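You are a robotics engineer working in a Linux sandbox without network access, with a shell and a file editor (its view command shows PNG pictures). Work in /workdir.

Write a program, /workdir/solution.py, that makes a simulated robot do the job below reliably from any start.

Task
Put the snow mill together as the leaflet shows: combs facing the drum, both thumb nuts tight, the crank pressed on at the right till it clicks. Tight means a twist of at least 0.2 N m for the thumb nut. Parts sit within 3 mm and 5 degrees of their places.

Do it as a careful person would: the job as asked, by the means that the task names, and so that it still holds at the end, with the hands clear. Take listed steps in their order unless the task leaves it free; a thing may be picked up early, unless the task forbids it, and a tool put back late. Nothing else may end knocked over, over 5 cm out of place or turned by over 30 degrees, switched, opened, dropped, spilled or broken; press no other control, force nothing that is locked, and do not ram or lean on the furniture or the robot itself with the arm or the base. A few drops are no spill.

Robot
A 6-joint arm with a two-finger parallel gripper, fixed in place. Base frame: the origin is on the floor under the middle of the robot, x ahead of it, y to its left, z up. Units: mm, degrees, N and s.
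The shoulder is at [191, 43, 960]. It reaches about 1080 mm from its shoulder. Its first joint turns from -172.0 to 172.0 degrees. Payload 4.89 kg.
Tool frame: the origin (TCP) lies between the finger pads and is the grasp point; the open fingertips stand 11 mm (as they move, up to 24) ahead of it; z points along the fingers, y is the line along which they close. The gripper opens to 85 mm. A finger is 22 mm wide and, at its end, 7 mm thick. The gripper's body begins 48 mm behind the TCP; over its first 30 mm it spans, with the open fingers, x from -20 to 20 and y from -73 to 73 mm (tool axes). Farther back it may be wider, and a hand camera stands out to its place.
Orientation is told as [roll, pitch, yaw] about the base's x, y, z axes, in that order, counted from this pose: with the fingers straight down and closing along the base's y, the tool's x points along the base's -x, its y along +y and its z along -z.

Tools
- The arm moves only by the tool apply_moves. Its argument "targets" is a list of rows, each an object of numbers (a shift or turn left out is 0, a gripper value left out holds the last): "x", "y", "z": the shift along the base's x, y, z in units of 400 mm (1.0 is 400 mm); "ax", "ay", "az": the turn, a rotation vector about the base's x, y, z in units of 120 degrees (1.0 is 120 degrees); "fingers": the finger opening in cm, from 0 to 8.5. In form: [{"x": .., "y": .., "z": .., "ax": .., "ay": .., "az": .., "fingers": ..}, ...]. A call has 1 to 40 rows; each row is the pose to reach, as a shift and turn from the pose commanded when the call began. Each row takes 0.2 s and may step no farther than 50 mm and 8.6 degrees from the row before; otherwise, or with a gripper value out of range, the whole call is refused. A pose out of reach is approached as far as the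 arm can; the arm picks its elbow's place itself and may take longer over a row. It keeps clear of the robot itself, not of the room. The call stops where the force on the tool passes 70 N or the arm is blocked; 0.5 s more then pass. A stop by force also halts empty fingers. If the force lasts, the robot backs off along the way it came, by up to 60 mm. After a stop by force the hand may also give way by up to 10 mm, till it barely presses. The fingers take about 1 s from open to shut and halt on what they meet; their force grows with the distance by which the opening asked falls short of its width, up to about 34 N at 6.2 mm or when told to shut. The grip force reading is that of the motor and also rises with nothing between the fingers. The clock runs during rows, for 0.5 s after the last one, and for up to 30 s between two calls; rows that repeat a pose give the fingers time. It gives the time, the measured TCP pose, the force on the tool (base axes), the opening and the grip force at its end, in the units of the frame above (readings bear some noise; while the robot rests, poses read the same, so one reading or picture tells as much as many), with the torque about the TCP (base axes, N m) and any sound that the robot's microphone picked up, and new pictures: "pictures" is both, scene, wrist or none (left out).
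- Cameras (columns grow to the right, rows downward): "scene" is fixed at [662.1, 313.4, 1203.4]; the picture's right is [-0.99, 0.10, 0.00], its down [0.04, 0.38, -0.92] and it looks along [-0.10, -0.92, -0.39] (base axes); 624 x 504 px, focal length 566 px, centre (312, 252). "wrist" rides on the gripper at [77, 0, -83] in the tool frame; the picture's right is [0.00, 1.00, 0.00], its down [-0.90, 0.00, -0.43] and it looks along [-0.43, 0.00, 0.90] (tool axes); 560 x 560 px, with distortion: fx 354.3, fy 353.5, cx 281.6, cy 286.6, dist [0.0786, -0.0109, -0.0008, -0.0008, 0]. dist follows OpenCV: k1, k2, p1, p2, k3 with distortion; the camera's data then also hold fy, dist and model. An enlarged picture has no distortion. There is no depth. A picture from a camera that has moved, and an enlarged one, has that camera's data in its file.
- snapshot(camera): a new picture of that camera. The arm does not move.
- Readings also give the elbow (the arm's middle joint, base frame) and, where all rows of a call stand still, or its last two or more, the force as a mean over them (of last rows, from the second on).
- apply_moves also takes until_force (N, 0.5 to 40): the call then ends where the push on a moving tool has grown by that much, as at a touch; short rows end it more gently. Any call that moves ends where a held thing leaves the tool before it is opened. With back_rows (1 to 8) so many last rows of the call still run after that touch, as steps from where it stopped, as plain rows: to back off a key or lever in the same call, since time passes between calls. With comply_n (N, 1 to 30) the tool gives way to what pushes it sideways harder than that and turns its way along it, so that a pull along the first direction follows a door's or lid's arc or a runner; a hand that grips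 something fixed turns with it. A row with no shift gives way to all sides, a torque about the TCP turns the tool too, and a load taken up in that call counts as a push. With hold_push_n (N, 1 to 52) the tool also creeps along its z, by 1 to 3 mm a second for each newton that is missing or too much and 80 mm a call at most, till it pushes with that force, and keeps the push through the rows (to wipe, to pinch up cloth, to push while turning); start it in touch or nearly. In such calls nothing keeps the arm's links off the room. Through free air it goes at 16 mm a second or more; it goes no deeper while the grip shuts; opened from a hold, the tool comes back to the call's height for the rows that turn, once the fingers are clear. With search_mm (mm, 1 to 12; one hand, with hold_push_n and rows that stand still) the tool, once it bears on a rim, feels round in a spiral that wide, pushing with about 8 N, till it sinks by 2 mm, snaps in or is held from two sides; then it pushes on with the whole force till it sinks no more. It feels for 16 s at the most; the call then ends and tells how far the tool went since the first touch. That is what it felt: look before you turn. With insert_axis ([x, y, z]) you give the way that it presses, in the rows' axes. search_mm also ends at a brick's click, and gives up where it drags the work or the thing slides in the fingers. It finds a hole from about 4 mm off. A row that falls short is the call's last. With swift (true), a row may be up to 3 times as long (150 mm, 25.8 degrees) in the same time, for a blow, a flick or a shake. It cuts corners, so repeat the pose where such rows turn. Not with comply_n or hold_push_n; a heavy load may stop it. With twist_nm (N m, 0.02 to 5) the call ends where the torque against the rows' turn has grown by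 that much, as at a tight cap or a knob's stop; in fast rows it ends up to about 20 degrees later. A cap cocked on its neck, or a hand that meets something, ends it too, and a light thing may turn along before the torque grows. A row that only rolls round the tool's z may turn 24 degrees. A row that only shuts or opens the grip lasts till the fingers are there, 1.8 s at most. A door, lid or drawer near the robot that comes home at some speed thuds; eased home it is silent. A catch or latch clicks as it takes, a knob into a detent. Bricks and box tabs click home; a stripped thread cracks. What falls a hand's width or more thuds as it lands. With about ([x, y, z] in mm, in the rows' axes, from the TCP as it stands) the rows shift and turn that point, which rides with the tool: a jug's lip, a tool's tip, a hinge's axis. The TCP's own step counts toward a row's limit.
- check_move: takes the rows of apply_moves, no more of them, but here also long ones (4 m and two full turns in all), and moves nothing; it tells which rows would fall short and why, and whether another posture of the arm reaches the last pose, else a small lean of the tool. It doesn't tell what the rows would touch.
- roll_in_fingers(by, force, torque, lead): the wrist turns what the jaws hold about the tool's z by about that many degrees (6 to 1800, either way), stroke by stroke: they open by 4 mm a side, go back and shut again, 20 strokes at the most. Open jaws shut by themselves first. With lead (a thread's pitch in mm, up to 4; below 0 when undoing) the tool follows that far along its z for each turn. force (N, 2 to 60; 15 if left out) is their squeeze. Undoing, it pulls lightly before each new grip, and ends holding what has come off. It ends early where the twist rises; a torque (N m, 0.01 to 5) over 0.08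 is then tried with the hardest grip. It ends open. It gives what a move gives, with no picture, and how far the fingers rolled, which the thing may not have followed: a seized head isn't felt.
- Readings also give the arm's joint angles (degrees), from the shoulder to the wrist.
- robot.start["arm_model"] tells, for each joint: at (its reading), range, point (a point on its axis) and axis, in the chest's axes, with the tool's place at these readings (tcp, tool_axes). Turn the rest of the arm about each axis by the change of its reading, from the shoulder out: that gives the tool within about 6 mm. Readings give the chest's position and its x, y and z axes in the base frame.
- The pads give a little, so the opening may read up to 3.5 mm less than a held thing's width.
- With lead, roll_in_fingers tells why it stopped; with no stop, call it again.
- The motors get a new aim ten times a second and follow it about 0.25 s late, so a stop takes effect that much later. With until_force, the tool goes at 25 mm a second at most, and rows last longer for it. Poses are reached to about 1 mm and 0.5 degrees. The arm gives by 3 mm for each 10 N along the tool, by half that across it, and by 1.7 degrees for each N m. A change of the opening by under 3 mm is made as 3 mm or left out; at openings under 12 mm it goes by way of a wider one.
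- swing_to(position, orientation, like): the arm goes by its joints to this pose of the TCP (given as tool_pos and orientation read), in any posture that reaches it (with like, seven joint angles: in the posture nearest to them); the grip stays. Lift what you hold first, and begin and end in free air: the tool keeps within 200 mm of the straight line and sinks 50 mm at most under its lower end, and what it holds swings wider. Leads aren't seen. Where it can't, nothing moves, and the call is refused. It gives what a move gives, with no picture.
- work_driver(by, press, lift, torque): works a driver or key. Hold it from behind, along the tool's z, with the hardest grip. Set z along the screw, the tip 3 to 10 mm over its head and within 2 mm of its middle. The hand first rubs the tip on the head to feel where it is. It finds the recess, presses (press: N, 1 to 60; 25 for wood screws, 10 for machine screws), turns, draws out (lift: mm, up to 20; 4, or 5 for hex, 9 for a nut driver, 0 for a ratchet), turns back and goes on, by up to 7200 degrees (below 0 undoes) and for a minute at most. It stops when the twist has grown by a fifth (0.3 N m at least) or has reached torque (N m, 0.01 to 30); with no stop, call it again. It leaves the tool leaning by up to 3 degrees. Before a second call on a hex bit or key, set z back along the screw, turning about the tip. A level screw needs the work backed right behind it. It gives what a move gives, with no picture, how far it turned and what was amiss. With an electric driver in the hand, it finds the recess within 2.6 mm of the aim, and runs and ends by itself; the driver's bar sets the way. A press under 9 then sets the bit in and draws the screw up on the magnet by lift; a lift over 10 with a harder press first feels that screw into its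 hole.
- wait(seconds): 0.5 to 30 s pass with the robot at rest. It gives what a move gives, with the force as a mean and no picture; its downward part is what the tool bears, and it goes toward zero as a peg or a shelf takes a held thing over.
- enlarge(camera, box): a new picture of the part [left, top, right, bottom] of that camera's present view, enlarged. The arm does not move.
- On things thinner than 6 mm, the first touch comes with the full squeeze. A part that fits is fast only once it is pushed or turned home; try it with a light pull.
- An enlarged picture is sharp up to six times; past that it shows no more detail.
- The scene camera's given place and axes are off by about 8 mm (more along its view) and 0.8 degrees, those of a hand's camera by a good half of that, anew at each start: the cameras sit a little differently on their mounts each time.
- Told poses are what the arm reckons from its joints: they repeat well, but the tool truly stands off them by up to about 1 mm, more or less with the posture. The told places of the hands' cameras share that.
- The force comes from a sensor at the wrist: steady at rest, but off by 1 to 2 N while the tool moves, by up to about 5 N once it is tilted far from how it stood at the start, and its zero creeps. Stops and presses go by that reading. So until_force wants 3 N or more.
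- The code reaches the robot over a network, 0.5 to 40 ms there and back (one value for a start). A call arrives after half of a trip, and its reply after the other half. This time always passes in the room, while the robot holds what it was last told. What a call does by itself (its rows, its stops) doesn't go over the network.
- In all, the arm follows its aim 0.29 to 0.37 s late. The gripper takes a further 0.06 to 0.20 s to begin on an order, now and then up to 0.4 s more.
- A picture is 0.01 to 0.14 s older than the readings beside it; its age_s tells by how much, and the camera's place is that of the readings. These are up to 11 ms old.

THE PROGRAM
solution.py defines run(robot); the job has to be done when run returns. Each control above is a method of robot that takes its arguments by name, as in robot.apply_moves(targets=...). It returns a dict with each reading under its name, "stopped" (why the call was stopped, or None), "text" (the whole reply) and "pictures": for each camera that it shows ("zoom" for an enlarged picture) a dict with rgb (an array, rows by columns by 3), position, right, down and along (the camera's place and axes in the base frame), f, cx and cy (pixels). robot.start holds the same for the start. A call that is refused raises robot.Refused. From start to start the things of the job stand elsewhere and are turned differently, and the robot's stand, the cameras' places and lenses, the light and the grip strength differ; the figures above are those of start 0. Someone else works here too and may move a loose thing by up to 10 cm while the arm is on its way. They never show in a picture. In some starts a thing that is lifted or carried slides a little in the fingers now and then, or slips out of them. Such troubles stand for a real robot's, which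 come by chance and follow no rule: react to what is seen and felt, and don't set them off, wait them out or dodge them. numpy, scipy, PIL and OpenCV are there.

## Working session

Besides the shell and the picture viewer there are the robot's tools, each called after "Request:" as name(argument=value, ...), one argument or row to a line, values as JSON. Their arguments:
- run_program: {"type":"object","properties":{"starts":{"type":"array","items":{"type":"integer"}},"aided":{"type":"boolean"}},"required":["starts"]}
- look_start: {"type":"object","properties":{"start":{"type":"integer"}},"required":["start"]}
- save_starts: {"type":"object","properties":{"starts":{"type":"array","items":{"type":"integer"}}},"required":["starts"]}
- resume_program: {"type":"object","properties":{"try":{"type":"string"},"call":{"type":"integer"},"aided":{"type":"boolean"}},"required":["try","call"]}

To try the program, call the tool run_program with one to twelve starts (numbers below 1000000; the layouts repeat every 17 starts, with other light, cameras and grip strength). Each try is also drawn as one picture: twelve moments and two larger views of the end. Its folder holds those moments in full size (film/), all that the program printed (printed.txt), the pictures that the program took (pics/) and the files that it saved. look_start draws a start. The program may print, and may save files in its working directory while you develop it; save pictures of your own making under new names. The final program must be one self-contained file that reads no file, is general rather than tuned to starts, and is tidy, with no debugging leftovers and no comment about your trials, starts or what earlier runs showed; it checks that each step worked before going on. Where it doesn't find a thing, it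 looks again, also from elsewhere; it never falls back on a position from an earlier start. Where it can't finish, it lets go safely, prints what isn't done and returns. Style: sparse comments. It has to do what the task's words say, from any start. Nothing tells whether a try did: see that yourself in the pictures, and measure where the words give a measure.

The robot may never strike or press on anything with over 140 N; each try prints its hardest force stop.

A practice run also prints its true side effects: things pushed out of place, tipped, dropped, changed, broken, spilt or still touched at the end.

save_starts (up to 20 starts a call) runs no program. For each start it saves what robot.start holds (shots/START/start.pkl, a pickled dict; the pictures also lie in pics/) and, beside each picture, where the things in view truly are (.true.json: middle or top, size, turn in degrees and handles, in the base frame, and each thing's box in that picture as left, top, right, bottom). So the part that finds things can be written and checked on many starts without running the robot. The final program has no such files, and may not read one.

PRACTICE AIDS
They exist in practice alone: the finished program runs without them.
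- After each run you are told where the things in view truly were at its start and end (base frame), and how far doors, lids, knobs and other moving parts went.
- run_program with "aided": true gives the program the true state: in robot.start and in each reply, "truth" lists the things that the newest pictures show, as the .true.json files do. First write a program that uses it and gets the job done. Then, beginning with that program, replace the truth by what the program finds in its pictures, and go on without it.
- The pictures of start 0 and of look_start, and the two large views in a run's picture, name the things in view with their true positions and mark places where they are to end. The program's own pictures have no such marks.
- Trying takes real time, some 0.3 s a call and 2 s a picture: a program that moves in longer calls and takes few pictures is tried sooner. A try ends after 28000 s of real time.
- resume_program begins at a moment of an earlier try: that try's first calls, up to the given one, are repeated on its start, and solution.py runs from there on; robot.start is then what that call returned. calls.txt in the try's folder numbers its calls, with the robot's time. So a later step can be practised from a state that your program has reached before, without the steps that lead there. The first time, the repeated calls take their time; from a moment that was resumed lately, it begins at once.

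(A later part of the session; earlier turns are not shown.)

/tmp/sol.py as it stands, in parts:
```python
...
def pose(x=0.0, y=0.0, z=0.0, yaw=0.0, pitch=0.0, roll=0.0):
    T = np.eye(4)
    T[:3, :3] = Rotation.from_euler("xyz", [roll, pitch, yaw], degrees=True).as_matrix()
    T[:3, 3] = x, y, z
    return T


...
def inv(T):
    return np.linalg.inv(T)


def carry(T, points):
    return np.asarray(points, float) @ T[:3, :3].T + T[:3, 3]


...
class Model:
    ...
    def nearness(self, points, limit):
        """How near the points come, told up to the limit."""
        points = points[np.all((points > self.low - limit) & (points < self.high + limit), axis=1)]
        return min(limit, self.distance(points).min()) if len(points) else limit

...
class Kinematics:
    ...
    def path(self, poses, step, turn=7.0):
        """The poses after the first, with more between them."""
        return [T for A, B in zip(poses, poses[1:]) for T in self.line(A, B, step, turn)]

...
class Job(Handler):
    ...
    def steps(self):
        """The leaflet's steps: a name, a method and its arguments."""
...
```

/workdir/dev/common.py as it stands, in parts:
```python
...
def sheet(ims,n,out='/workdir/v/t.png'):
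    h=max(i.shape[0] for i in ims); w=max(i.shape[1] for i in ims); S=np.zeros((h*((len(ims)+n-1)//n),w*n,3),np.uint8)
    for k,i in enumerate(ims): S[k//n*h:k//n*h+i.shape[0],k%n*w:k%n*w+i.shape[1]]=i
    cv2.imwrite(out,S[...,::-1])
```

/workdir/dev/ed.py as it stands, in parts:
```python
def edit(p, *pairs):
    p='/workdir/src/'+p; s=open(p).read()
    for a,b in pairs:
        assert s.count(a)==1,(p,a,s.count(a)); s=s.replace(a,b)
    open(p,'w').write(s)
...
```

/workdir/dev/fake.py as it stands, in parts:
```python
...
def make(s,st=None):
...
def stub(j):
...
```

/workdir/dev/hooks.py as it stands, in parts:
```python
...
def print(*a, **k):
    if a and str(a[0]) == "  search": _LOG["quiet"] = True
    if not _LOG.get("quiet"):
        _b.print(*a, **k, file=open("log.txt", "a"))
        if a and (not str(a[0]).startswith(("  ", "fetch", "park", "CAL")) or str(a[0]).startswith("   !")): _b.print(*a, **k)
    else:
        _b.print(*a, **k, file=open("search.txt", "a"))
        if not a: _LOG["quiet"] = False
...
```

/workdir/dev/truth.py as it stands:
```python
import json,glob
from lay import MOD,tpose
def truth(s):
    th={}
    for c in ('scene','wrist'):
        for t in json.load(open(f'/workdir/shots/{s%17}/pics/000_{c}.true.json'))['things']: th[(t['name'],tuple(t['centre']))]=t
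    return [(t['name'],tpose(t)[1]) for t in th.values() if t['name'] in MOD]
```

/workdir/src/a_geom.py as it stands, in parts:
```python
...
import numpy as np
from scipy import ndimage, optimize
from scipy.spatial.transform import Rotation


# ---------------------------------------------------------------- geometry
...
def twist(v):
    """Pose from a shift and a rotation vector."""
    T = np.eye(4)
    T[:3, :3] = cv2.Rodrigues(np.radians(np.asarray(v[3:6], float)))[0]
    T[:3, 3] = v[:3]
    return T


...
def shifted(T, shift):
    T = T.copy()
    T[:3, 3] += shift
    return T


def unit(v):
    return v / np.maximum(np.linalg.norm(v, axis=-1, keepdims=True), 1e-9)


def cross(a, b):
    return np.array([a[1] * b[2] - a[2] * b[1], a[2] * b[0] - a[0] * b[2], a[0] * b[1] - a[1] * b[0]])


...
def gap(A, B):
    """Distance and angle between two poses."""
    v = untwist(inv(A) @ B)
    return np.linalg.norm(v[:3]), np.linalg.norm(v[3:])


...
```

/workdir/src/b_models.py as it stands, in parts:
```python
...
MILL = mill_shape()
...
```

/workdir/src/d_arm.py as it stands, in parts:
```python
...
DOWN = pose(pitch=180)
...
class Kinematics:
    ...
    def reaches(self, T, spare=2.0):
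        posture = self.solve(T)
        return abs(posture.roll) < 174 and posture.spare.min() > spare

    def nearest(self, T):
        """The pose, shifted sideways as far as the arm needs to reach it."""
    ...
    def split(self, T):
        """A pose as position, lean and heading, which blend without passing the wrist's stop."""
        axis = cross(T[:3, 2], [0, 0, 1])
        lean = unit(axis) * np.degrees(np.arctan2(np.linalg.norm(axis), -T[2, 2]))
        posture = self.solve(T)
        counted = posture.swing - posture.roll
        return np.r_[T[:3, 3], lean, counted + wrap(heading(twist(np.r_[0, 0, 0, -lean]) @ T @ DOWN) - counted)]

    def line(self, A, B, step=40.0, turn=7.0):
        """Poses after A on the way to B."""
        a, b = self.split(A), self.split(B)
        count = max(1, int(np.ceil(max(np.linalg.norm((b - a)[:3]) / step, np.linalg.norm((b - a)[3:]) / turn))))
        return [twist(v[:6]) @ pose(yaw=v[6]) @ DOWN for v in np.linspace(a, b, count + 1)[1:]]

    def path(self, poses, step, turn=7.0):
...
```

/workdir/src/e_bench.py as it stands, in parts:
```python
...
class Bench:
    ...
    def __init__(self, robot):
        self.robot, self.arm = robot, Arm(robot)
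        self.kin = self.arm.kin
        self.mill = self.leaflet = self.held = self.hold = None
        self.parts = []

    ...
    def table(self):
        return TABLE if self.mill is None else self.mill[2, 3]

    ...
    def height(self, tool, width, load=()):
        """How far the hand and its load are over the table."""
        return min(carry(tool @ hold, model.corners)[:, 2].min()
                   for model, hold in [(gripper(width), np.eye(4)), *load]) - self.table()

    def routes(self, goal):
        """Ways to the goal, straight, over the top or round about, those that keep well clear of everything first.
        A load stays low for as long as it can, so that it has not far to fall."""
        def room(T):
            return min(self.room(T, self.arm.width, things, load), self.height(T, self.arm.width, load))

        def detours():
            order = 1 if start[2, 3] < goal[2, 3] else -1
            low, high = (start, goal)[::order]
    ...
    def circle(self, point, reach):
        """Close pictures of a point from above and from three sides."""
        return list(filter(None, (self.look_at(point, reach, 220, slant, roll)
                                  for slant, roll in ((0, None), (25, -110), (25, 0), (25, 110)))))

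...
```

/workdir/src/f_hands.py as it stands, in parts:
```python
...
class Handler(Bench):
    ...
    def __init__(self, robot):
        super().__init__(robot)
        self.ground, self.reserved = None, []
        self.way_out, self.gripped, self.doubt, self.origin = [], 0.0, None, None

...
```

```bash
cd /workdir && cat dev/hooks.py dev/drop.py dev/hunt.py dev/fallen.py dev/fake.py; ls dev
```

```text
# ---- dev hooks
import sys as _sys, pickle as _pickle, time as _time, traceback as _tb, builtins as _b
np.set_printoptions(suppress=True, linewidth=200, precision=2)
_LOG = {"views": [], "fits": [], "states": [], "calls": 0}
def print(*a, **k):
    if a and str(a[0]) == "  search": _LOG["quiet"] = True
    if not _LOG.get("quiet"):
        _b.print(*a, **k, file=open("log.txt", "a"))
        if a and (not str(a[0]).startswith(("  ", "fetch", "park", "CAL")) or str(a[0]).startswith("   !")): _b.print(*a, **k)
    else:
        _b.print(*a, **k, file=open("search.txt", "a"))
        if not a: _LOG["quiet"] = False
def _put(b):
    with open("views.bin", "ab") as f: at = f.tell(); f.write(b.tobytes())
    return at, len(b)
_View = View.__init__
def _init(self, picture, camera, tool=None, width=None):
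    _View(self, picture, camera, tool, width)
    self.id = len(_LOG["views"])
    _LOG["views"].append(dict(at=_put(cv2.imencode(".png", self.rgb)[1]), f=picture["f"], cx=picture["cx"], cy=picture["cy"], camera=camera, tool=tool, width=width))
View.__init__ = _init
_refine = refine
def refine(views, model, T, *a, **k):
    out = _refine(views, model, T, *a, **k)
    name = next((n for n, v in globals().items() if v is model), None)
    _LOG["fits"].append(([(v.id, v.camera) for v in views], name, T, out[0], out[1]))
    return out
class _Count:
    def __init__(self, robot): self._r = robot
    def __getattr__(self, n):
        v = getattr(self._r, n)
        if n in ("start", "Refused"): return v
        def f(*a, **k):
            _LOG["calls"] += 1
            return v(*a, **k)
        return f
_run = run
def run(robot):
    t = _time.process_time()
    try:
        _run(_Count(robot))
    except Exception:
        e = _sys.exc_info(); print("FAILED", repr(e[1]), [(f.name, f.lineno) for f in _tb.extract_tb(e[2])][1:])
    finally:
        print("cpu", round(_time.process_time() - t))
        _pickle.dump(_LOG, open("log.pkl", "wb"))
def _finit(self, *a):
    Exception.__init__(self, *a); print("   !", *a, f"(call {_LOG['calls']}, view {len(_LOG['views'])})")
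Failed.__init__ = _finit
_note = Arm.note
def _nnote(self, reply):
    skip = ("text", "time_s", "tool_pos", "orientation", "force", "moment", "width", "grip_force", "joint angles", "elbow", "pictures", "mean force", "chest position", "chest axes", "arm_model", "truth", "joints allow a turn about the tool's z of")
    extra = {k: v for k, v in reply.items() if k not in skip and v and not k.startswith("stopped in") and "changed by as much as was asked" not in str(v)}
    if extra: print("   ~", reply["time_s"], _LOG["calls"], str(extra)[:300])
    return _note(self, reply)
Arm.note = _nnote
_cp = Arm.can_pass
def _ncp(self, poses):
    ok = _cp(self, poses)
    if not ok: print("   cannot pass", _LOG["calls"])
    return ok
Arm.can_pass = _ncp
_attempt = Job.attempt
def _nattempt(self, step, *a):
    if self.mill is not None and self.parts:
        _LOG["states"].append(dict(call=_LOG["calls"], mill=self.mill, leaflet=self.leaflet, mount=self.arm.mount, ground=self.ground,
                                   parts=[(p.kind.name, p.pose, p.seated) for p in self.parts]))
        print("  == step", len(_LOG["states"]) - 1, "call", _LOG["calls"], "view", len(_LOG["views"]))
    return _attempt(self, step, *a)
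Job.attempt = _nattempt

# ---- dev: drops parts on purpose
_D = dict(armed=False, rng=None, truth={}, kind=None, step=0)
_KINDS = None
_P = 0.5
_enl = Arm.picture
_getattr = _Count.__getattr__
def _ga(self, n):
    v = _getattr(self, n)
    if n != "enlarge": return v
    def f(*a, **k):
        r = v(*a, **k)
        for t in r.get("truth") or []: _D["truth"][(t["name"], tuple(t["centre"]))] = t
        return r
    return f
_Count.__getattr__ = _ga
_travel = Bench.travel
def _ntravel(self, goal):
    if self.held and _D["armed"] and (_KINDS is None or self.held.kind.name in _KINDS):
        _D["armed"] = False; rng = _D["rng"]; arm = self.arm
        path = self.kin.path([arm.tool, *next(p for p in self.routes(goal) if arm.can_pass(p))], 44)
        k = int(rng.integers(min(len(path), 10)) if rng.random() < 0.7 else rng.integers(len(path)))
        T = path[k]; n = k
        if k > 6: arm.go(*path[:k - 6], step=44); path = path[k - 6:]; k = 6
        rows = arm.rows(self.kin.path([arm.tool, *path[:k + 2]], 48, 8))
        rows[min(k, len(rows) - 1)]["fingers"] = min(8.5, arm.width / 10 + 0.8)
        arm.note(self.robot.apply_moves(targets=rows)); arm.grip(0)
        _D["kind"] = self.held.kind; _D["truth"] = {}
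        print("  DROP", self.held.kind.name, "row", n, "at", carry(inv(self.mill) @ T @ self.hold, self.held.kind.model.middle).round(), "height", round(self.height(T, arm.width, self.load())), "call", _LOG["calls"], "view", len(_LOG["views"]))
        raise Failed("dropped")
    return _travel(self, goal)
Bench.travel = _ntravel
_fa = Bench.find_again
def _nfa(self, point):
    _fa(self, point); k = _D["kind"]
    if k:
        for t in _D["truth"].values():
            if t["name"].endswith(k.name): print("  TRUE", carry(inv(self.mill), t["centre"]).round(), {a: t[a] for a in t if a in ("size", "tilt", "yaw")})
        for p in self.loose():
            if p.kind is k: print("  EST ", carry(inv(self.mill) @ p.pose, k.model.middle).round(), "up", p.pose[2, :3].round(1))
        _D["kind"] = None
Bench.find_again = _nfa
_att2 = Job.attempt
def _natt2(self, step, *a):
    if _D["rng"] is None: _D["rng"] = np.random.default_rng(int(abs(self.robot.start["pictures"]["wrist"]["f"]) * 1000))
    _D["armed"] = _D["rng"].random() < _P
    try: _att2(self, step, *a)
    except Failed as f:
        print("SKIPPED step", len(_LOG["states"]) - 1, f)
        for k in KINDS: k.count = sum(p.kind is k for p in self.parts)
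        self.doubt = None
Job.attempt = _natt2
_bprint = print
def print(*a, **k):
    if a and str(a[0]) == "   !": a = ("  !",) + a[1:]
    _bprint(*a, **k)
# offline test of the hunt on the pictures taken after a drop
from fake import *
import re,io,contextlib
def cases(run):
    out=[]; step=None
    for l in open(rundir(run)+'/log.txt'):
        if l.startswith('  == step'): step=int(l.split()[2])
        m=re.match(r'  DROP (.*) row.*at \[(.*)\].*view (\d+)',l)
        if m: out.append(dict(step=step,name=m[1],at=np.array(m[2].split(),float),view=int(m[3]),true=[]))
        m=re.match(r"  TRUE \[(.*?)\].*tilt': (\d+)",l)
        if m: out[-1]['true'].append((np.array(m[1].split(),float),int(m[2])))
    return out
def test(run,c,V,L,verbose=False):
    st=L['states'][c['step']]; j=make(int(run.split('start')[1]),st); j.arm.mount=st['mount']
    kind=next(k for k in KINDS if k.name==c['name']); n=kind.count
    nxt=L['states'][min(c['step']+1,len(L['states'])-1)]
    mine=[p for p in j.loose() if p.kind is kind]
    if not c['true'] or not mine: return
    t,tl=min(c['true'],key=lambda t:min(0,-min(np.linalg.norm(carry(inv(j.mill)@p.pose,kind.model.middle)-t[0]) for p in j.parts if p.kind is kind))+1000*(t[0][2]>100))
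    if t[2]<-100: return
    j.parts.remove(min(mine,key=lambda p:np.linalg.norm(carry(inv(j.mill),p.pose[:3,3])-c['at'])))
    j.missing=lambda:[kind] if sum(p.kind is kind for p in j.parts)<n else []
    wide=[V[c['view']+i] for i in range(2)]; j.review(wide) if 0 else None
    end=min(len(L['views']),c['view']+(30 if nxt is st or nxt['call']-st['call']>400 else 5))
    def circle(point,reach):
        vs=[V[i] for i in range(c['view'],end) if V[i].width>80 and V[i].inside(V[i].pixel(point),60)]
        vs.sort(key=lambda v:-v.f/np.linalg.norm(v.camera[:3,3]-point)); return vs[:4]
    j.circle=circle; before=list(j.parts); t0=time.time(); out=io.StringIO()
    with contextlib.redirect_stdout(out): j.hunt(wide,(c['at'][0]-190,c['at'][0]+190),(c['at'][1]-190,c['at'][1]+190),[])
    new=[p for p in j.parts if p not in before]
    print(run[9:],c['view'],c['name'],'T',t,tl,'|',*[f"err {carry(inv(j.mill)@p.pose,kind.model.middle).round()-t} up {p.pose[2,:3].round(2)}" for p in new] or ['NONE'],round(time.time()-t0),'s',*[l.split('[')[1][:9] for l in out.getvalue().splitlines() if l],flush=True)
    return j,new,wide
if __name__=='__main__':
    for run in sys.argv[2:]:
        V,L=views(g,run)
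        for c in cases(run):
            if sys.argv[1]=='all' or c['name'] in sys.argv[1].split(','): test(run,c,V,L); V.clear()
# planner test: a part of some kind has fallen at random places and attitudes
from fake import *
def one(s,seed,names):
    rng=np.random.default_rng(seed); L=pickle.load(open(rundir(f'start{s}')+'/log.pkl','rb')) if 0 else None
    st=ALL[s]; idx={'bearing':(2,3),'comb':(4,5),'keeper':(7,8),'thumb nut':(10,11),'drum':(6,),'crank':(12,),'lid':(13,),'hopper':(9,),'screen':(1,),'drawer':(0,)}
    name=names[rng.integers(len(names))]; k=idx[name][-1]
    j=stub(make(s,st[k])); part=[p for p in j.loose() if p.kind.name==name][0]; kind=part.kind
    while True:
        a=rng.integers(len(kind.fallen)); xy=carry(inv(j.mill),part.pose[:3,3])[:2]*rng.uniform(.5,1)+rng.normal(0,30,2)
        T=j.mill@pose(*xy,0,rng.uniform(0,360))@kind.fallen[a]
        if all(clearance(kind.model,T,*t,5)>1 for t in j.things([part])) and xy[1]>-250: break
    part.pose=T; steps=list(j.steps()); j.steps=lambda:steps[:k+1]
    return trial(j,f'{s}/{seed} {name} att{a} {xy.round()}',k)
ALL={}
for r in sorted(glob.glob('/workdir/runs/02[35]_*')):
    st=pickle.load(open(r+'/log.pkl','rb'))['states']
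    if len(st)>=14 and len(st[0]['parts'])==15: ALL[int(r.split('start')[1])]=st
if __name__=='__main__':
    for seed in range(int(sys.argv[1]),int(sys.argv[2])): one(sorted(ALL)[seed%len(ALL)],seed,sys.argv[3].split(','))
# geometry-only stand-in for the robot
from common import *
g=load('a-z'); globals().update(g)
from truth import truth
import os
mills=pickle.load(open('/workdir/dev/mills.pkl','rb'))
NAMES={'snow screen':SCREENS,'snow drawer':DRAWERS,'brass bearing':BEARINGS,'bearing keeper':KEEPERS,'steel comb':COMBS,'toothed drum':DRUMS,'mill hopper':HOPPERS,'hopper lid':LIDS,'thumb nut':NUTS,'mill crank':CRANKS,'drum rest':RESTS}
LEAF={4:(-42,167,2.3),1:(0,209,0),0:(-7,201,-1),2:(-100,137,-8),3:(-58,198,-1),6:(0,209,0),7:(-68,209,0),12:(14,194,-1.5),13:(-101,147,3),15:(72,164,3.7)}
STATES=pickle.load(open('/workdir/dev/states.pkl','rb')) if os.path.exists('/workdir/dev/states.pkl') else {}
def make(s,st=None):
    class R: start=pickle.load(open(f'/workdir/shots/{s%17}/start.pkl','rb'))
    j=Job(R); st=st or STATES.get(s)
    if st:
        j.mill,j.leaflet=st['mill'],st['leaflet']
        for n,T,z in st['parts']: j.parts.append(Part(next(k for k in KINDS if k.name==n),T)); j.parts[-1].seated=z
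    else:
        j.mill=mills[s].copy(); j.mill[2,3]=740
        j.mill=pose(*j.mill[:3,3],heading(j.mill))
        x,y,a=LEAF.get(s,(0,209,0)); j.leaflet=j.mill@pose(x,y,0,a)
        for n,T in truth(s):
            k=NAMES[n]
            if k is CRANKS: T=shifted(T,[0,0,-10.6])@k.lying
            if not any(p.kind is k and gap(p.pose,T)[0]<5 for p in j.parts): j.parts.append(Part(k,T))
        if not any(p.kind is RESTS for p in j.parts):
            for p in list(j.parts):
                if p.kind is DRUMS: j.parts.append(Part(RESTS,raised(p.pose,-33)))
    j.ground=st['ground'] if st else cv2.convexHull(np.float32([carry(inv(j.mill),p.pose[:3,3])[:2] for p in j.parts]))
    j.reserved=[(RUNWAY,j.mill),(CRANK_ROOM,j.mill)]
    return j
def stub(j):
    a=j.arm; n=[0]
    def follow(poses,step=40,turn=7,**k):
        for T in poses: assert j.kin.reaches(T,0),('unreachable',j.kin.solve(T).spare,j.kin.solve(T).roll)
        a.tool=poses[-1]; a.sounds='snap'
        if 'twist_nm' in k: n[0]+=1; a.reply=dict(stopped='torque' if n[0]%4>1 else None,moment=0); return n[0]%4<2
        return True
    def grip(w):
        a.width=min(w,85)
        if w==0 and getattr(j,'want',None): a.width=j.want; j.want=None
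        if w==0 and sys._getframe(1).f_code.co_name=='tighten': a.width=25
    a.follow=follow; a.grip=grip; a.can_pass=lambda p:True; a.rest=lambda *x:None
    j.close_up=lambda *x:None; j.locate=lambda *x:True; j.regard=lambda:None; j.mill_here=lambda:j.mill; j.scene=lambda:None
    pick=j.pick
    def p2(plan): j.want=plan.grasp.width; pick(plan)
    j.pick=p2
    def offset(part,seat,axis=2,move=False): j.inspect(part.kind.model,j.mill@seat,j.things([part]),move); return np.eye(4)
    j.offset=offset
    class V:
        def shows(s,*a): return False
    j.close_up=lambda *x:V()
    push=j.push
    j.push=lambda *x: push(*x)*0
    a.tool=shifted(DOWN,carry(j.mill,[0,-100,300])); a.width=85
    return j
def trial(j,label,first=0):
    import io,contextlib,traceback
    t=time.time(); out=io.StringIO(); ok=True
    with contextlib.redirect_stdout(out):
        try:
            for name,step,*args in list(j.steps())[first:]: j.started=None; step(*args)
        except Exception as e: ok=False; print('FAIL',name,repr(e),[f.name for f in traceback.extract_tb(e.__traceback__)][1:])
    ls=[l for l in out.getvalue().splitlines() if l[0]!=' ' or ('span' in l and '1' not in l[:9])]
    print(label,round(time.time()-t),'s;','; '.join(l[:200] if 'FAIL' in l else l.split('[')[0].replace('fetch ','')[:22] for l in ls if not(l.startswith('fetch') and float(l.split()[-3])<4)),flush=True)
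    return ok
if __name__=='__main__':
    for s in map(int,sys.argv[1:]): trial(stub(make(s)),s)
cal.pkl
chk.py
common.py
drop.py
drops.py
ed.py
fake.py
fallen.py
fits.py
hooks.py
hunt.py
lay.py
m1.py
m2.py
m3.py
m4.py
m5.py
m6.py
meas.py
mill.pkl
mills.pkl
p1.py
p2.py
py
resume.py
s6.pkl
s7.pkl
sheet.py
show.py
states.pkl
t1.py
t2.py
t3.py
t4.py
t5.py
t6.py
t7.py
t8.py
t9.py
tile.py
truth.py
xlib.py
```

```bash
cd /workdir/dev && cat py common.py ed.py | head -80; grep -h cpu ../runs/025_*/log.txt; cat > routes.py <<'E'
# route statistics on the stand-in
from fake import *
def go(s):
    j=stub(make(s)); tr=j.travel; rec=[]
    def travel(goal):
        if j.held:
            t=time.time(); path=next(j.routes(goal)); t=time.time()-t
            fine=j.kin.path([j.arm.tool,*path],10)
            P=np.array([carry(inv(j.mill)@T@j.hold,j.held.kind.model.middle) for T in fine]); H=np.array([min(carry(T@j.hold,j.held.kind.model.corners)[:,2])-j.table() for T in fine])
            d=np.r_[0,np.linalg.norm(np.diff(P,axis=0),axis=1)]
            over=np.array([min([99]+[p.kind.model.nearness(carry(inv(p.pose),[[*carry(j.mill,q)[:2],p.pose[2,3]+8]]),99) for p in j.parts if not p.seated and p is not j.held]) for q in P])<8
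            rec.append((j.held.kind.name,d.sum(),d[H>75].sum(),d[over].sum(),H.max(),t))
        tr(goal)
    j.travel=travel
    import io,contextlib
    with contextlib.redirect_stdout(io.StringIO()):
        for name,step,*args in j.steps(): j.started=None; step(*args)
    print(s,' '.join(f'{n[:3]} {a:.0f}/{b:.0f}/{c:.0f}' for n,a,b,c,h,t in rec),'| high',round(sum(r[2] for r in rec)),'over',round(sum(r[3] for r in rec)),'len',round(sum(r[1] for r in rec)),'t',round(sum(r[5] for r in rec)),flush=True)
for s in map(int,sys.argv[1:]): go(s)
E
(./py routes.py 0 1 2 & ./py routes.py 4 6 15; wait)
```

```text
#!/bin/bash
cd /workdir/dev; PYTHONPATH=/workdir/dev:$PYTHONPATH exec python "$@"
import sys,pickle,json,time,glob
def load(files='abc'):
    g={}
    exec(compile(''.join(open(f).read() for f in sorted(glob.glob('/workdir/src/[%s]_*.py'%files))),'sol','exec'),g); return g
import numpy as np, cv2
np.set_printoptions(suppress=True,linewidth=190,precision=2)
def rundir(k):
    return sorted(glob.glob(f'/workdir/runs/*{k}'))[-1]
def views(g,k):
    L=pickle.load(open(rundir(k)+'/log.pkl','rb'))
    class Lazy(dict):
        def __missing__(s,i):
            v=L['views'][i]; v['jpg']=v['jpg'] if 'jpg' in v else np.fromfile(rundir(k)+'/views.bin',np.uint8,v['at'][1],offset=v['at'][0]); s[i]=g['View'](dict(rgb=cv2.imdecode(v['jpg'],1),f=v['f'],cx=v['cx'],cy=v['cy']),v['camera'],v['tool'],v['width']); s[i].id=i; return s[i]
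    return Lazy(),L
def overlay(g,v,things,scale=1.0,gain=True,text=''):
    im=v.rgb.astype(np.float32)
    if gain: im=255*(im/max(60,np.percentile(im,99.5))).clip(0,1)**.75
    im=cv2.resize(np.uint8(im),None,fx=scale,fy=scale,interpolation=cv2.INTER_CUBIC if scale>1 else cv2.INTER_AREA)
    for k,(m,T,*c) in enumerate(things):
        o=g['Outline'](v,m,T,hand=m not in [x[0] for x in v.hand()])
        if len(o.points):
            for p in (o.project(g['inv'](v.camera)@T)[0]+.5)*scale: im[int(p[1]),int(p[0])]=c[0] if c else (255,0,255)
    cv2.putText(im,text,(4,14),0,.45,(255,255,0)); return im
def sheet(ims,n,out='/workdir/v/t.png'):
    h=max(i.shape[0] for i in ims); w=max(i.shape[1] for i in ims); S=np.zeros((h*((len(ims)+n-1)//n),w*n,3),np.uint8)
    for k,i in enumerate(ims): S[k//n*h:k//n*h+i.shape[0],k%n*w:k%n*w+i.shape[1]]=i
    cv2.imwrite(out,S[...,::-1])
def edit(p, *pairs):
    p='/workdir/src/'+p; s=open(p).read()
    for a,b in pairs:
        assert s.count(a)==1,(p,a,s.count(a)); s=s.replace(a,b)
    open(p,'w').write(s)
def between(p,a,b,new):
    p='/workdir/src/'+p; s=open(p).read(); i=s.index(a); j=s.index(b,i) if b else len(s); open(p,'w').write(s[:i]+new+s[j:])
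cpu 57
cpu 49
cpu 66
cpu 55
cpu 126
cpu 63
cpu 98
cpu 63
cpu 52
cpu 65
4 thu 207/0/8 dra 617/558/37 scr 406/389/0 bea 498/481/50 bea 425/408/25 com 355/338/0 com 318/301/0 dru 435/428/128 kee 527/510/0 kee 193/176/0 hop 381/364/0 thu 454/437/0 thu 286/269/0 cra 180/68/0 lid 467/450/0 | high 5177 over 249 len 5750 t 11
0 com 120/0/0 thu 122/0/0 dra 607/549/50 scr 328/117/39 bea 322/305/0 bea 317/260/0 bea 231/215/0 com 368/352/0 com 305/288/40 dru 430/422/186 kee 455/437/0 kee 299/282/0 hop 329/312/0 thu 461/444/43 thu 59/0/0 thu 227/210/0 cra 174/67/0 lid 451/434/0 | high 4692 over 358 len 5604 t 11
6 com 126/0/0 thu 488/436/0 dra 624/565/23 scr 489/472/0 bea 345/328/0 bea 280/263/0 com 440/422/32 com 321/304/0 dru 414/406/194 kee 368/350/0 kee 309/291/0 hop 393/376/0 thu 461/444/0 thu 282/258/0 cra 212/148/0 lid 438/421/0 | high 5485 over 249 len 5988 t 14
1 com 238/0/35 dra 525/466/0 scr 635/619/0 bea 364/347/0 bea 287/270/0 com 337/320/0 com 317/300/0 dru 446/438/153 kee 442/425/34 kee 263/246/0 hop 350/333/0 thu 404/388/0 thu 297/280/0 cra 215/67/0 lid 475/459/0 | high 4959 over 222 len 5596 t 13
15 thu 423/371/0 thu 492/439/0 dra 618/559/43 scr 417/392/37 bea 330/313/0 bea 294/277/0 com 388/370/0 com 341/324/0 dru 409/402/120 kee 368/350/0 kee 507/449/0 kee 242/225/0 hop 326/309/0 thu 333/309/0 thu 225/207/0 cra 189/68/0 lid 461/444/0 | high 5807 over 199 len 6361 t 13
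2 thu 406/353/0 thu 93/0/0 dra 582/523/0 scr 363/148/41 bea 487/470/34 bea 375/358/0 com 351/334/0 com 324/306/0 dru 450/443/128 kee 348/331/0 kee 326/309/0 hop 406/389/0 thu 434/417/0 thu 265/247/0 cra 673/618/0 cra 588/564/0 lid 436/419/0 | high 6229 over 203 len 6906 t 14
```

```bash
cd /workdir && grep -H -i "slipped\|left the\|thud" runs/0[12][0-9]_*/log.txt runs/0[12][0-9]_*/printed.txt 2>/dev/null | grep -v 026_ | cut -c1-230 | head -50; ls runs/025_start15; cat dev/drops.py
```

```text
runs/022_start2/log.txt:   ~ 614.5 416 {'stopped': 'stopped in row 6: the held thing left the tool; the commanded pose is now the measured one', 'heard': 'thud'}
runs/022_start2/log.txt:   ! the arm stopped short: stopped in row 6: the held thing left the tool; the commanded pose is now the measured one (call 416, view 54)
runs/022_start2/log.txt:   ! the drum slipped out of the fingers (call 416, view 54)
runs/023_start4/log.txt:   ~ 489.3 353 {'stopped': 'stopped in row 6: the held thing left the tool; the commanded pose is now the measured one', 'heard': 'thud'}
runs/023_start4/log.txt:   ! the arm stopped short: stopped in row 6: the held thing left the tool; the commanded pose is now the measured one (call 353, view 49)
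runs/023_start4/log.txt:   ! the comb slipped out of the fingers (call 353, view 49)
runs/023_start6/log.txt:   ~ 621.2 430 {'stopped': 'stopped in row 4: the held thing left the tool; the commanded pose is now the measured one'}
runs/023_start6/log.txt:   ! the arm stopped short: stopped in row 4: the held thing left the tool; the commanded pose is now the measured one (call 430, view 55)
runs/023_start6/log.txt:   ! the bearing slipped out of the fingers (call 430, view 55)
runs/024_start4/log.txt:   ~ 489.3 2 {'stopped': 'stopped in row 6: the held thing left the tool; the commanded pose is now the measured one', 'heard': 'thud'}
runs/024_start4/log.txt:   ! the arm stopped short: stopped in row 6: the held thing left the tool; the commanded pose is now the measured one (call 2, view 0)
runs/024_start4/log.txt:heard: thud
runs/024_start4/log.txt:stopped in row 6: the held thing left the tool; the commanded pose is now the measured one
runs/025_start15/log.txt:   ~ 844.9 554 {'stopped': 'stopped in row 7: the held thing left the tool; the commanded pose is now the measured one', 'heard': 'thud'}
runs/025_start15/log.txt:   ! the arm stopped short: stopped in row 7: the held thing left the tool; the commanded pose is now the measured one (call 554, view 75)
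runs/025_start15/log.txt:   ! the keeper slipped out of the fingers (call 554, view 75)
runs/025_start2/log.txt:   ~ 228.1 162 {'stopped': 'stopped in row 2: the held thing left the tool; the commanded pose is now the measured one'}
runs/025_start2/log.txt:   ! the arm stopped short: stopped in row 2: the held thing left the tool; the commanded pose is now the measured one (call 162, view 28)
runs/025_start2/log.txt:   ! the drawer slipped out of the fingers (call 162, view 28)
runs/025_start2/log.txt:   ~ 456.0 296 {'stopped': 'stopped in row 10: the held thing left the tool; the commanded pose is now the measured one', 'heard': 'thud'}
runs/025_start2/log.txt:   ! the arm stopped short: stopped in row 10: the held thing left the tool; the commanded pose is now the measured one (call 296, view 42)
runs/025_start2/log.txt:   ! the bearing slipped out of the fingers (call 296, view 42)
runs/025_start2/log.txt:   ~ 662.5 448 {'stopped': 'stopped in row 4: the held thing left the tool; the commanded pose is now the measured one'}
runs/025_start2/log.txt:   ! the arm stopped short: stopped in row 4: the held thing left the tool; the commanded pose is now the measured one (call 448, view 60)
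runs/025_start2/log.txt:   ! the comb slipped out of the fingers (call 448, view 60)
runs/025_start4/log.txt:   ~ 208.7 149 {'stopped': 'stopped in row 1: the held thing left the tool; the commanded pose is now the measured one'}
runs/025_start4/log.txt:   ! the arm stopped short: stopped in row 1: the held thing left the tool; the commanded pose is now the measured one (call 149, view 22)
runs/025_start4/log.txt:   ! the drawer slipped out of the fingers (call 149, view 22)
runs/022_start2/printed.txt:   ! the arm stopped short: stopped in row 6: the held thing left the tool; the commanded pose is now the measured one (call 416, view 54)
runs/022_start2/printed.txt:   ! the drum slipped out of the fingers (call 416, view 54)
runs/023_start4/printed.txt:   ! the arm stopped short: stopped in row 6: the held thing left the tool; the commanded pose is now the measured one (call 353, view 49)
runs/023_start4/printed.txt:   ! the comb slipped out of the fingers (call 353, view 49)
runs/023_start6/printed.txt:   ! the arm stopped short: stopped in row 4: the held thing left the tool; the commanded pose is now the measured one (call 430, view 55)
runs/023_start6/printed.txt:   ! the bearing slipped out of the fingers (call 430, view 55)
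runs/024_start4/printed.txt:   ! the arm stopped short: stopped in row 6: the held thing left the tool; the commanded pose is now the measured one (call 2, view 0)
runs/024_start4/printed.txt:heard: thud
runs/024_start4/printed.txt:stopped in row 6: the held thing left the tool; the commanded pose is now the measured one
runs/025_start15/printed.txt:   ! the arm stopped short: stopped in row 7: the held thing left the tool; the commanded pose is now the measured one (call 554, view 75)
runs/025_start15/printed.txt:   ! the keeper slipped out of the fingers (call 554, view 75)
runs/025_start2/printed.txt:   ! the arm stopped short: stopped in row 2: the held thing left the tool; the commanded pose is now the measured one (call 162, view 28)
runs/025_start2/printed.txt:   ! the drawer slipped out of the fingers (call 162, view 28)
runs/025_start2/printed.txt:   ! the arm stopped short: stopped in row 10: the held thing left the tool; the commanded pose is now the measured one (call 296, view 42)
runs/025_start2/printed.txt:   ! the bearing slipped out of the fingers (call 296, view 42)
runs/025_start2/printed.txt:   ! the arm stopped short: stopped in row 4: the held thing left the tool; the commanded pose is now the measured one (call 448, view 60)
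runs/025_start2/printed.txt:   ! the comb slipped out of the fingers (call 448, view 60)
runs/025_start4/printed.txt:   ! the arm stopped short: stopped in row 1: the held thing left the tool; the commanded pose is now the measured one (call 149, view 22)
runs/025_start4/printed.txt:   ! the drawer slipped out of the fingers (call 149, view 22)
calls.txt
film
film.png
log.pkl
log.txt
pics
printed.txt
search.txt
solution.py
import sys,glob,re
for r in sorted(glob.glob('/workdir/runs/%s_*'%sys.argv[1])):
    print('##',r.split('/')[-1]); L=open(r+'/log.txt').read().splitlines(); out=None
    for l in L:
        if l.startswith('  == step'):
            if out: print(' '.join(out)[:int(sys.argv[2]) if len(sys.argv)>2 else 330])
            out=None
        elif l.startswith('  DROP'): out=[re.sub(r'\s+',' ',re.sub(r'row \d+ |call \d+ ','',l[7:]))]
        elif out is not None:
            if l.startswith('  TRUE'): m=re.search(r"(\[.*?\]).*tilt': (\d+)",l); out.append('T'+re.sub(r'\s+',' ',m[1])+'t'+m[2])
            elif l.startswith('  EST'): out.append('E'+re.sub(r'\s+',' ',l[6:]))
            elif l.startswith('  !') and 'dropped' not in l and 'slipped' not in l:
                t='!'+l[4:].split(' (call')[0][-26:]
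                if out[-1]!=t: out.append(t)
            elif l.startswith('SKIP'): out.insert(0,'SKIP')
    if out: print(' '.join(out)[:330])
```

```bash
cd /workdir/dev && ./py drops.py 026 | cut -c1-200
```

```text
## 026_start12
SKIP thumb nut at [-123. -155. 52.] height 43 view 18 T[ -93. -122. 10.]t0 T[ -95. -151. 10.]t0 E [ -93. -122. 10.] up [-0. -0. 1.] E [ -96. -151. 10.] up [-0. -0. 1.] !no clear way for the hand
drawer at [-270. 86. 68.] height 43 view 32 T[-268. 91. 26.]t0 E [-268. 91. 26.] up [-0. -0. 1.]
comb at [ -70. -212. 149.] height 120 view 54 T[ -70. -210. 31.]t0 T[ 0. 24. 109.]t0 E [ -70. -210. 30.] up [0. 0. 1.]
drum at [ 209. -232. 98.] height 81 view 64 T[ 212. -231. 34.]t90 E [ 212. -232. 33.] up [-0. -0. 1.]
keeper at [-124. -18. 52.] height 42 view 78 T[ 47. -0. 111.]t0 T[-112. -20. 11.]t0 E [-112. -21. 10.] up [-0. 0. 1.]
SKIP hopper at [ 84. 28. 183.] height 157 view 88 T[ 382. -669. -714.]t180 !the hopper is not found
thumb nut at [ -93. -124. 103.] height 94 view 275 T[ -93. -123. 10.]t0 T[ 38. 78. 134.]t0 E [ -93. -123. 9.] up [-0. -0. 1.]
SKIP crank at [135. -37. 54.] height 36 view 285 T[ 97. -39. 12.]t93 !the crank is not found
SKIP lid at [124. -55. 194.] height 178 view 465 T[160. -80. 17.]t0 E [160. -80. 16.] up [-0. -0. 1.] !he lid is not in its place !the lid is not found
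## 026_start15
thumb nut at [-100. 10. 182.] height 172 view 24 T[ -52. -156. 10.]t0 T[-180. 106. 10.]t180 E [-180. 106. 10.] up [-0. 0. -1.] E [ -52. -156. 10.] up [-0. -0. 1.]
screen at [-316. -158. 127.] height 116 view 47 T[-321. -157. 11.]t0 E [-320. -157. 11.] up [0. 0. 1.]
SKIP comb at [ -25. -205. 188.] height 158 view 69 T[-82. -90. 10.]t103 T[ 0. 22. 109.]t0 E [206. 214. 9.] up [-0. -1. 0.] !bring the comb to the mill
SKIP drum at [ 132. -130. 75.] height 58 view 264 T[ 144. -124. 18.]t90 E [ 144. -123. 18.] up [-0. -0. 1.] !the drum is not found
keeper at [ 26. 100. 182.] height 172 view 433 T[ 45. -0. 111.]t0 T[ 49. 124. 11.]t180 E [ 49. 123. 10.] up [ 0. -0. -1.]
hopper at [193. 38. 144.] height 119 view 449 T[193. 37. 26.]t0 E [194. 38. 26.] up [-0. -0. 1.]
SKIP crank at [155. -79. 52.] height 35 view 486 T[130. -60. 12.]t88 E [129. -60. 12.] up [ 0. -0. 1.] !re the fingers went for it
## 026_start17
comb at [ -73. -173. 72.] height 43 view 24 T[ -91. -191. 9.]t90 T[ 120. -207. 31.]t0 E [ 119. -208. 31.] up [ 0. -0. 1.] E [ -91. -192. 10.] up [0. 1. 0.] !se is now the measured one
screen at [-172. -156. 52.] height 42 view 42 T[-200. -167. 11.]t0 E [-200. -167. 10.] up [-0. 0. 1.]
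comb at [-122. -188. 54.] height 23 view 66 T[-107. -189. 9.]t90 T[ -1. 23. 109.]t1 E [-108. -190. 9.] up [-0. 1. 0.]
SKIP drum at [ 230. -208. 169.] height 151 view 78 T[ 282. -244. 39.]t86 !the drum is not found
keeper at [-197. -20. 153.] height 144 view 262 T[-199. -20. 10.]t0 T[ 46. 1. 111.]t0 E [-199. -21. 9.] up [0. 0. 1.]
hopper at [194. 70. 145.] height 118 view 272 T[195. 70. 27.]t0 E [195. 69. 26.] up [-0. -0. 1.]
SKIP thumb nut at [ -68. -100. 168.] height 159 view 286 T[ 282. 297. -725.]t90 T[ 37. 78. 134.]t0 !the thumb nut is not found
## 026_start20
drawer at [-39. -65. 201.] height 175 view 24 T[-298. 58. 27.]t180 E [-300. 58. 24.] up [-0. 0. 1.]
screen at [-229. -155. 53.] height 42 view 63 T[-237. -157. 13.]t0 E [-237. -156. 12.] up [-0. 0. 1.]
comb at [ -4. -127. 188.] height 158 view 108 T[ 4. -184. 10.]t90 T[ 2. 23. 109.]t0 E [ 3. -183. 10.] up [ 0. 1. -0.]
SKIP drum at [ 204. -213. 168.] height 151 view 146 T[ 220. -221. 41.]t90 !the drum is not found
keeper at [-106. -91. 154.] height 144 view 372 T[-164. -138. 12.]t180 T[ 48. -1. 111.]t0 E [-166. -137. 10.] up [-0. -0. -1.]
hopper at [211. 68. 144.] height 119 view 386 T[212. 67. 26.]t0 E [211. 68. 25.] up [ 0. -0. 1.]
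SKIP crank at [152. -72. 52.] height 36 view 418 T[127. -50. 12.]t88 E [125. -49. 12.] up [ 0. -0. 1.] !ring the crank to the mill
## 026_start22
thumb nut at [ -94. -170. 132.] height 122 view 24 T[-83. -4. 10.]t0 T[ -89. -166. 10.]t0 E [-84. -3. 10.] up [-0. 0. 1.] E [ -89. -166. 10.] up [-0. 0. 1.]
screen at [-289. -60. 127.] height 116 view 43 T[-291. -60. 12.]t0 E [-290. -60. 11.] up [ 0. -0. 1.]
comb at [ 70. -92. 173.] height 143 view 65 T[ 0. 23. 109.]t0 T[ 83. -106. 31.]t0 E [ 83. -106. 30.] up [-0. 0. 1.]
drum at [ 165. -212. 168.] height 151 view 75 T[ 194. -166. 19.]t90 E [ 194. -166. 18.] up [-0. 0. 1.]
keeper at [-157. -172. 153.] height 144 view 97 T[ 46. -0. 111.]t0 T[-172. -196. 11.]t0 E [-172. -196. 10.] up [-0. 0. 1.] !se is now the measured one
hopper at [209. 73. 144.] height 118 view 113 T[208. 72. 26.]t0 E [208. 72. 25.] up [ 0. -0. 1.]
SKIP crank at [166. -88. 53.] height 36 view 353 T[120. -48. 12.]t88 E [119. -48. 11.] up [ 0. -0. 1.] !ring the crank to the mill
## 026_start24
thumb nut at [-125. -186. 67.] height 57 view 18 T[-122. -193. 10.]t0 T[ 62. -115. 10.]t0 E [ 62. -115. 10.] up [-0. -0. 1.] E [-122. -193. 10.] up [-0. -0. 1.]
screen at [-270. -172. 83.] height 72 view 32 T[-259. -167. 11.]t0 E [-260. -167. 10.] up [-0. 0. 1.] !n met something on its way
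comb at [-143. -114. 173.] height 143 view 59 T[ 1. 24. 109.]t1 T[-107. -129. 10.]t90 E [-107. -129. 10.] up [-0. 1. -0.] !se is now the measured one
SKIP drum at [ 218. -181. 168.] height 151 view 87 T[ 224. -185. 41.]t90 !the drum is not found
keeper at [ 18. -178. 168.] height 159 view 277 T[ 18. -178. 11.]t0 T[ 46. -0. 111.]t0 E [ 17. -179. 10.] up [-0. 0. 1.]
hopper at [148. 107. 144.] height 118 view 287 T[149. 117. 26.]t0 E [149. 118. 26.] up [-0. -0. 1.]
SKIP thumb nut at [ 22. -95. 168.] height 159 view 301 T[ 38. 78. 134.]t0 T[ 76. -127. 13.]t90 !the thumb nut is not found
## 026_start25
drawer at [-59. -64. 201.] height 175 view 41 T[-109. -79. 31.]t177 !the drawer is not found
## 026_start27
drawer at [-263. 70. 68.] height 43 view 18 T[-268. 101. 26.]t0 E [-267. 101. 26.] up [0. 0. 1.]
screen at [-189. -60. 128.] height 117 view 34 T[-198. -49. 12.]t0 E [-198. -49. 11.] up [ 0. -0. 1.]
comb at [ 9. -172. 55.] height 29 view 68 T[ -0. 23. 109.]t1 T[ 28. -166. 10.]t90 E [ 28. -165. 10.] up [ 0. 1. -0.]
SKIP drum at [ 218. -210. 168.] height 151 view 80 T[ 232. -219. 41.]t90 !the drum is not found
keeper at [-300. -126. 153.] height 144 view 261 T[ 46. -0. 111.]t0 T[-313. -131. 10.]t0 E [-312. -131. 9.] up [-0. 0. 1.]
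hopper at [232. 11. 144.] height 119 view 271 T[231. 12. 26.]t0 E [232. 12. 25.] up [0. 0. 1.]
thumb nut at [-125. -60. 81.] height 72 view 285 T[-123. -59. 10.]t0 T[ 38. 78. 134.]t0 E [-123. -60. 10.] up [-0. -0. 1.]
```

```bash
cd /workdir/dev && cp -r ../src /tmp/src_0550 && cat > e1.py <<'E'
from ed import *
edit('a_geom.py',("from scipy import ndimage, optimize\n","from scipy import ndimage, optimize\nfrom scipy.sparse import csgraph, csr_matrix\nfrom scipy.spatial.distance import cdist\n"))
edit('d_arm.py',("""    def line(self, A, B, step=40.0, turn=7.0):
        \"\"\"Poses after A on the way to B.\"\"\"
        a, b = self.split(A), self.split(B)
        count = max(1, int(np.ceil(max(np.linalg.norm((b - a)[:3]) / step, np.linalg.norm((b - a)[3:]) / turn))))
        return [twist(v[:6]) @ pose(yaw=v[6]) @ DOWN for v in np.linspace(a, b, count + 1)[1:]]
""","""    def join(self, v):
        return twist(v[:6]) @ pose(yaw=v[6]) @ DOWN

    def line(self, A, B, step=40.0, turn=7.0):
        \"\"\"Poses after A on the way to B.\"\"\"
        a, b = self.split(A), self.split(B)
        count = max(1, int(np.ceil(max(np.linalg.norm((b - a)[:3]) / step, np.linalg.norm((b - a)[3:]) / turn))))
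        return [self.join(v) for v in np.linspace(a, b, count + 1)[1:]]
"""))
between('e_bench.py',"    def routes(self, goal):","    def travel(",'''    def harm(self, tools):
        """How bad it would be if the load fell from each of these poses: from high up, or onto or beside something."""
        model = self.held.kind.model
        places = np.array([carry(T @ self.hold, model.middle) for T in tools])
        harm = 1 + (np.maximum(places[:, 2] - self.table() - model.radius / 3, 0) / 55) ** 2
        for other, O in self.things():
            local = carry(inv(O), places * [1, 1, 0] + [0, 0, O[2, 3]])
            distance = np.linalg.norm((local - np.clip(local, other.low, other.high))[:, :2], axis=1) - model.radius / 2
            harm += np.interp(distance, *(((0, 60), (8, 0)) if other is MILL else ((0, 25), (4, 0))))
        inside = [cv2.pointPolygonTest(self.ground, p[:2], True) for p in carry(inv(self.mill), places)]
        return harm + np.interp(inside, (-60, 0), (4, 0))

    def low_way(self, start, goal, clear):
        """The stops of the least harmful way for a load over a lattice, or None. clear(A, B) tells if a leg is free."""
        a, b = self.kin.split(start), self.kin.split(goal)
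        ahead, (low, high) = (b - a)[:3] * [1, 1, 0], sorted((a[2], b[2]))
        count, across = int(np.linalg.norm(ahead) // 45) + 1, 45 * unit(cross(ahead, [0, 0, 1]))
        levels = {*(low + np.array([0, 15, 35])), *np.arange(low + 60, high - 10, 30), *(high + np.array([0, 12, 30]))}
        stops = [start, goal]
        for share in np.arange(-2, count + 3) / count:
            middle = self.kin.join(np.r_[a[:3] + share * ahead, (a + np.clip(share, 0, 1) * (b - a))[3:]])
            stops += [shifted(middle, side * across + [0, 0, z - a[2]]) for side in range(-4, 5) for z in levels]
        places, harm = np.array(stops)[:, :3, 3], self.harm(stops)
        lengths = cdist(places, places)
        costs = csr_matrix((lengths + 1) * (harm + harm[:, None]) * (lengths < 80))
        free = functools.lru_cache(None)(lambda j, k: clear(stops[j], stops[k]))
        for _ in range(300):
            before, chain = csgraph.dijkstra(costs, indices=1, return_predecessors=True)[1], [0]
            while chain[-1] > 1 or len(chain) == 1:
                chain.append(before[chain[-1]])
            if chain[-1] != 1:
                break
            blocked = [k for k in chain[1:-1] if not free(k, k)]
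            legs = [] if blocked else [(j, k) for j, k in zip(chain, chain[1:]) if not free(j, k)]
            if not blocked and not legs:
                return [self.kin.nearest(stops[k]) for k in chain[1:-1]]
            costs.data[np.isin(costs.indices, blocked)] = np.inf
            for j, k in legs:
                costs[j, k] = costs[k, j] = np.inf
        return None

    def routes(self, goal):
        """Ways to the goal, low, straight, over the top or round about, those that keep well clear of everything first."""
        def room(T):
            return min(self.room(T, self.arm.width, things, load), self.height(T, self.arm.width, load))

        def leg(A, B):
            return [self.kin.nearest(T) for T in self.kin.line(A, B, 13, 5)]

        def spare(poses, enough):
            """The least room on the way. Right over either end it need not be more than at that end."""
            least = 12.0
            for T in poses:
                free = room(T) if self.kin.reaches(T, 0) else 0
                if not any(free > own - 1 and np.hypot(*(T - E)[:2, 3]) < 10 and gap(T, E)[1] < 3 for E, own in ends):
                    least = min(least, free)
                if least < enough:
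                    break
            return least

        def detours():
            if load and np.hypot(*(goal - start)[:2, 3]) > 40:
                yield self.low_way(start, goal, lambda A, B: spare(leg(A, B), 11.9) > 11.9) or ()
            yield ()
            for rise in (0, 15, 30, 50, 80, 130, 190, 260):
                yield [shifted(T, [0, 0, max(start[2, 3], goal[2, 3]) + rise - T[2, 3]]) for T in (start, goal)]
            for shifts in np.random.default_rng(0).uniform((-140, -140, 0), (140, 140, 160), (150, 2, 3)):
                if max((least for least, _ in tight), default=0) < 2.5:
                    yield [self.kin.nearest(shifted(T, shift)) for T, shift in zip((start, goal), shifts)]

        start, things, load, tight = self.arm.tool, self.things(), self.load(), []
        ends, stride = [(T, room(T)) for T in (start, goal)], 2 if load else 3
        for between in detours():
            stops = [start, *between, goal]
            legs = [leg(A, B) for A, B in zip(stops, stops[1:]) if sum(gap(A, B)) > 0.5]
            path = [T for poses in legs for T in poses[:-1][stride - 1::stride] + poses[-1:]] or [goal]
            least = spare(itertools.chain(*legs), 1.5)
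            if least > 11.9:
                yield path
            elif least >= 1.5:
                tight.append((least, path))
        yield from (path for _, path in sorted(tight, key=lambda t: -t[0]))

''')
edit('e_bench.py',("self.mill = self.leaflet = self.held = self.hold = None","self.mill = self.leaflet = self.ground = self.held = self.hold = None"))
edit('f_hands.py',("        self.ground, self.reserved = None, []\n        self.way_out, self.gripped, self.doubt, self.origin = [], 0.0, None, None","        self.reserved, self.way_out, self.gripped = [], [], 0.0\n        self.doubt = self.origin = None"))
E
./py e1.py && (./py routes.py 0 1 2 & ./py routes.py 4 6 15; wait)
```

```text
4 thu 169/0/7 dra 636/0/171 scr 273/112/38 bea 657/151/47 bea 386/157/0 com 396/216/51 com 236/213/0 dru 390/240/106 kee 711/188/44 kee 189/145/0 hop 302/239/0 thu 579/176/43 thu 207/155/0 cra 176/32/0 lid 416/259/0 | high 2282 over 508 len 5722 t 8
0 com 160/0/0 thu 96/0/0 dra 603/367/47 scr 358/263/8 bea 650/158/52 bea 194/0/0 bea 202/149/0 com 333/259/0 com 312/212/0 dru 488/251/61 kee 734/157/50 kee 234/147/0 hop 290/272/0 thu 415/156/63 thu 104/0/0 thu 177/155/0 cra 170/32/0 lid 434/275/0 | high 2854 over 281 len 5953 t 8
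6 com 127/0/0 thu 401/0/24 dra 466/0/145 scr 441/243/78 bea 301/193/0 bea 338/190/0 com 536/225/0 com 285/205/0 dru 464/259/63 kee 595/170/66 kee 664/162/0 hop 316/257/0 thu 629/159/0 thu 324/154/0 cra 233/40/0 lid 483/285/0 | high 2542 over 376 len 6603 t 8
1 com 240/0/34 dra 652/0/211 scr 250/63/0 bea 576/178/0 bea 645/174/53 com 265/232/0 com 320/204/0 dru 496/262/62 kee 743/155/0 kee 272/159/50 hop 292/269/0 thu 444/170/0 thu 257/160/0 cra 214/32/0 lid 374/278/0 | high 2336 over 412 len 6041 t 7
15 thu 270/0/71 thu 339/0/38 dra 568/0/138 scr 330/199/0 bea 270/245/0 bea 227/156/0 com 299/258/0 com 242/205/0 dru 458/264/63 kee 412/177/0 kee 391/0/0 kee 177/152/0 hop 274/257/0 thu 273/193/0 thu 304/150/0 cra 184/33/0 lid 442/280/0 | high 2569 over 310 len 5459 t 9
2 thu 279/39/65 thu 139/0/0 dra 556/248/132 scr 430/203/34 bea 454/252/0 bea 374/333/9 com 320/241/0 com 253/192/0 dru 503/257/63 kee 581/186/0 kee 295/151/0 hop 333/291/0 thu 426/175/52 thu 193/160/0 cra 635/0/0 cra 719/37/0 lid 337/286/0 | high 3052 over 355 len 6826 t 9
```

```bash
cd /workdir/dev && cat > routeplot.py <<'E'
from fake import *
def go(s):
    j=stub(make(s)); tr=j.travel; im=np.full((520,860,3),255,np.uint8)
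    px=lambda P:np.int32(np.c_[P[:,0]+450,230-P[:,1]])
    for m,T in j.things():
        for so in m.solids: cv2.fillConvexPoly(im,cv2.convexHull(px(carry(inv(j.mill)@T,so.corners))),(205,205,205))
    def travel(goal):
        if j.held:
            path=next(j.routes(goal)); fine=j.kin.path([j.arm.tool,*path],6)
            P=np.array([carry(inv(j.mill)@T@j.hold,j.held.kind.model.middle) for T in fine]); H=np.array([min(carry(T@j.hold,j.held.kind.model.corners)[:,2])-j.table() for T in fine])
            for p,h in zip(px(P),H): cv2.circle(im,tuple(map(int,p)),2,(0,150,0) if h<50 else (0,0,255) if h<85 else (255,0,0),-1)
            cv2.putText(im,j.held.kind.name[:4],tuple(map(int,px(P)[0])),0,.45,(0,0,0))
        tr(goal)
    j.travel=travel
    import io,contextlib
    with contextlib.redirect_stdout(io.StringIO()):
        for name,step,*args in j.steps(): j.started=None; step(*args)
    return im
sheet([go(int(s)) for s in sys.argv[1:]],2)
E
./py routeplot.py 0 1
```

```text
(no output)
```

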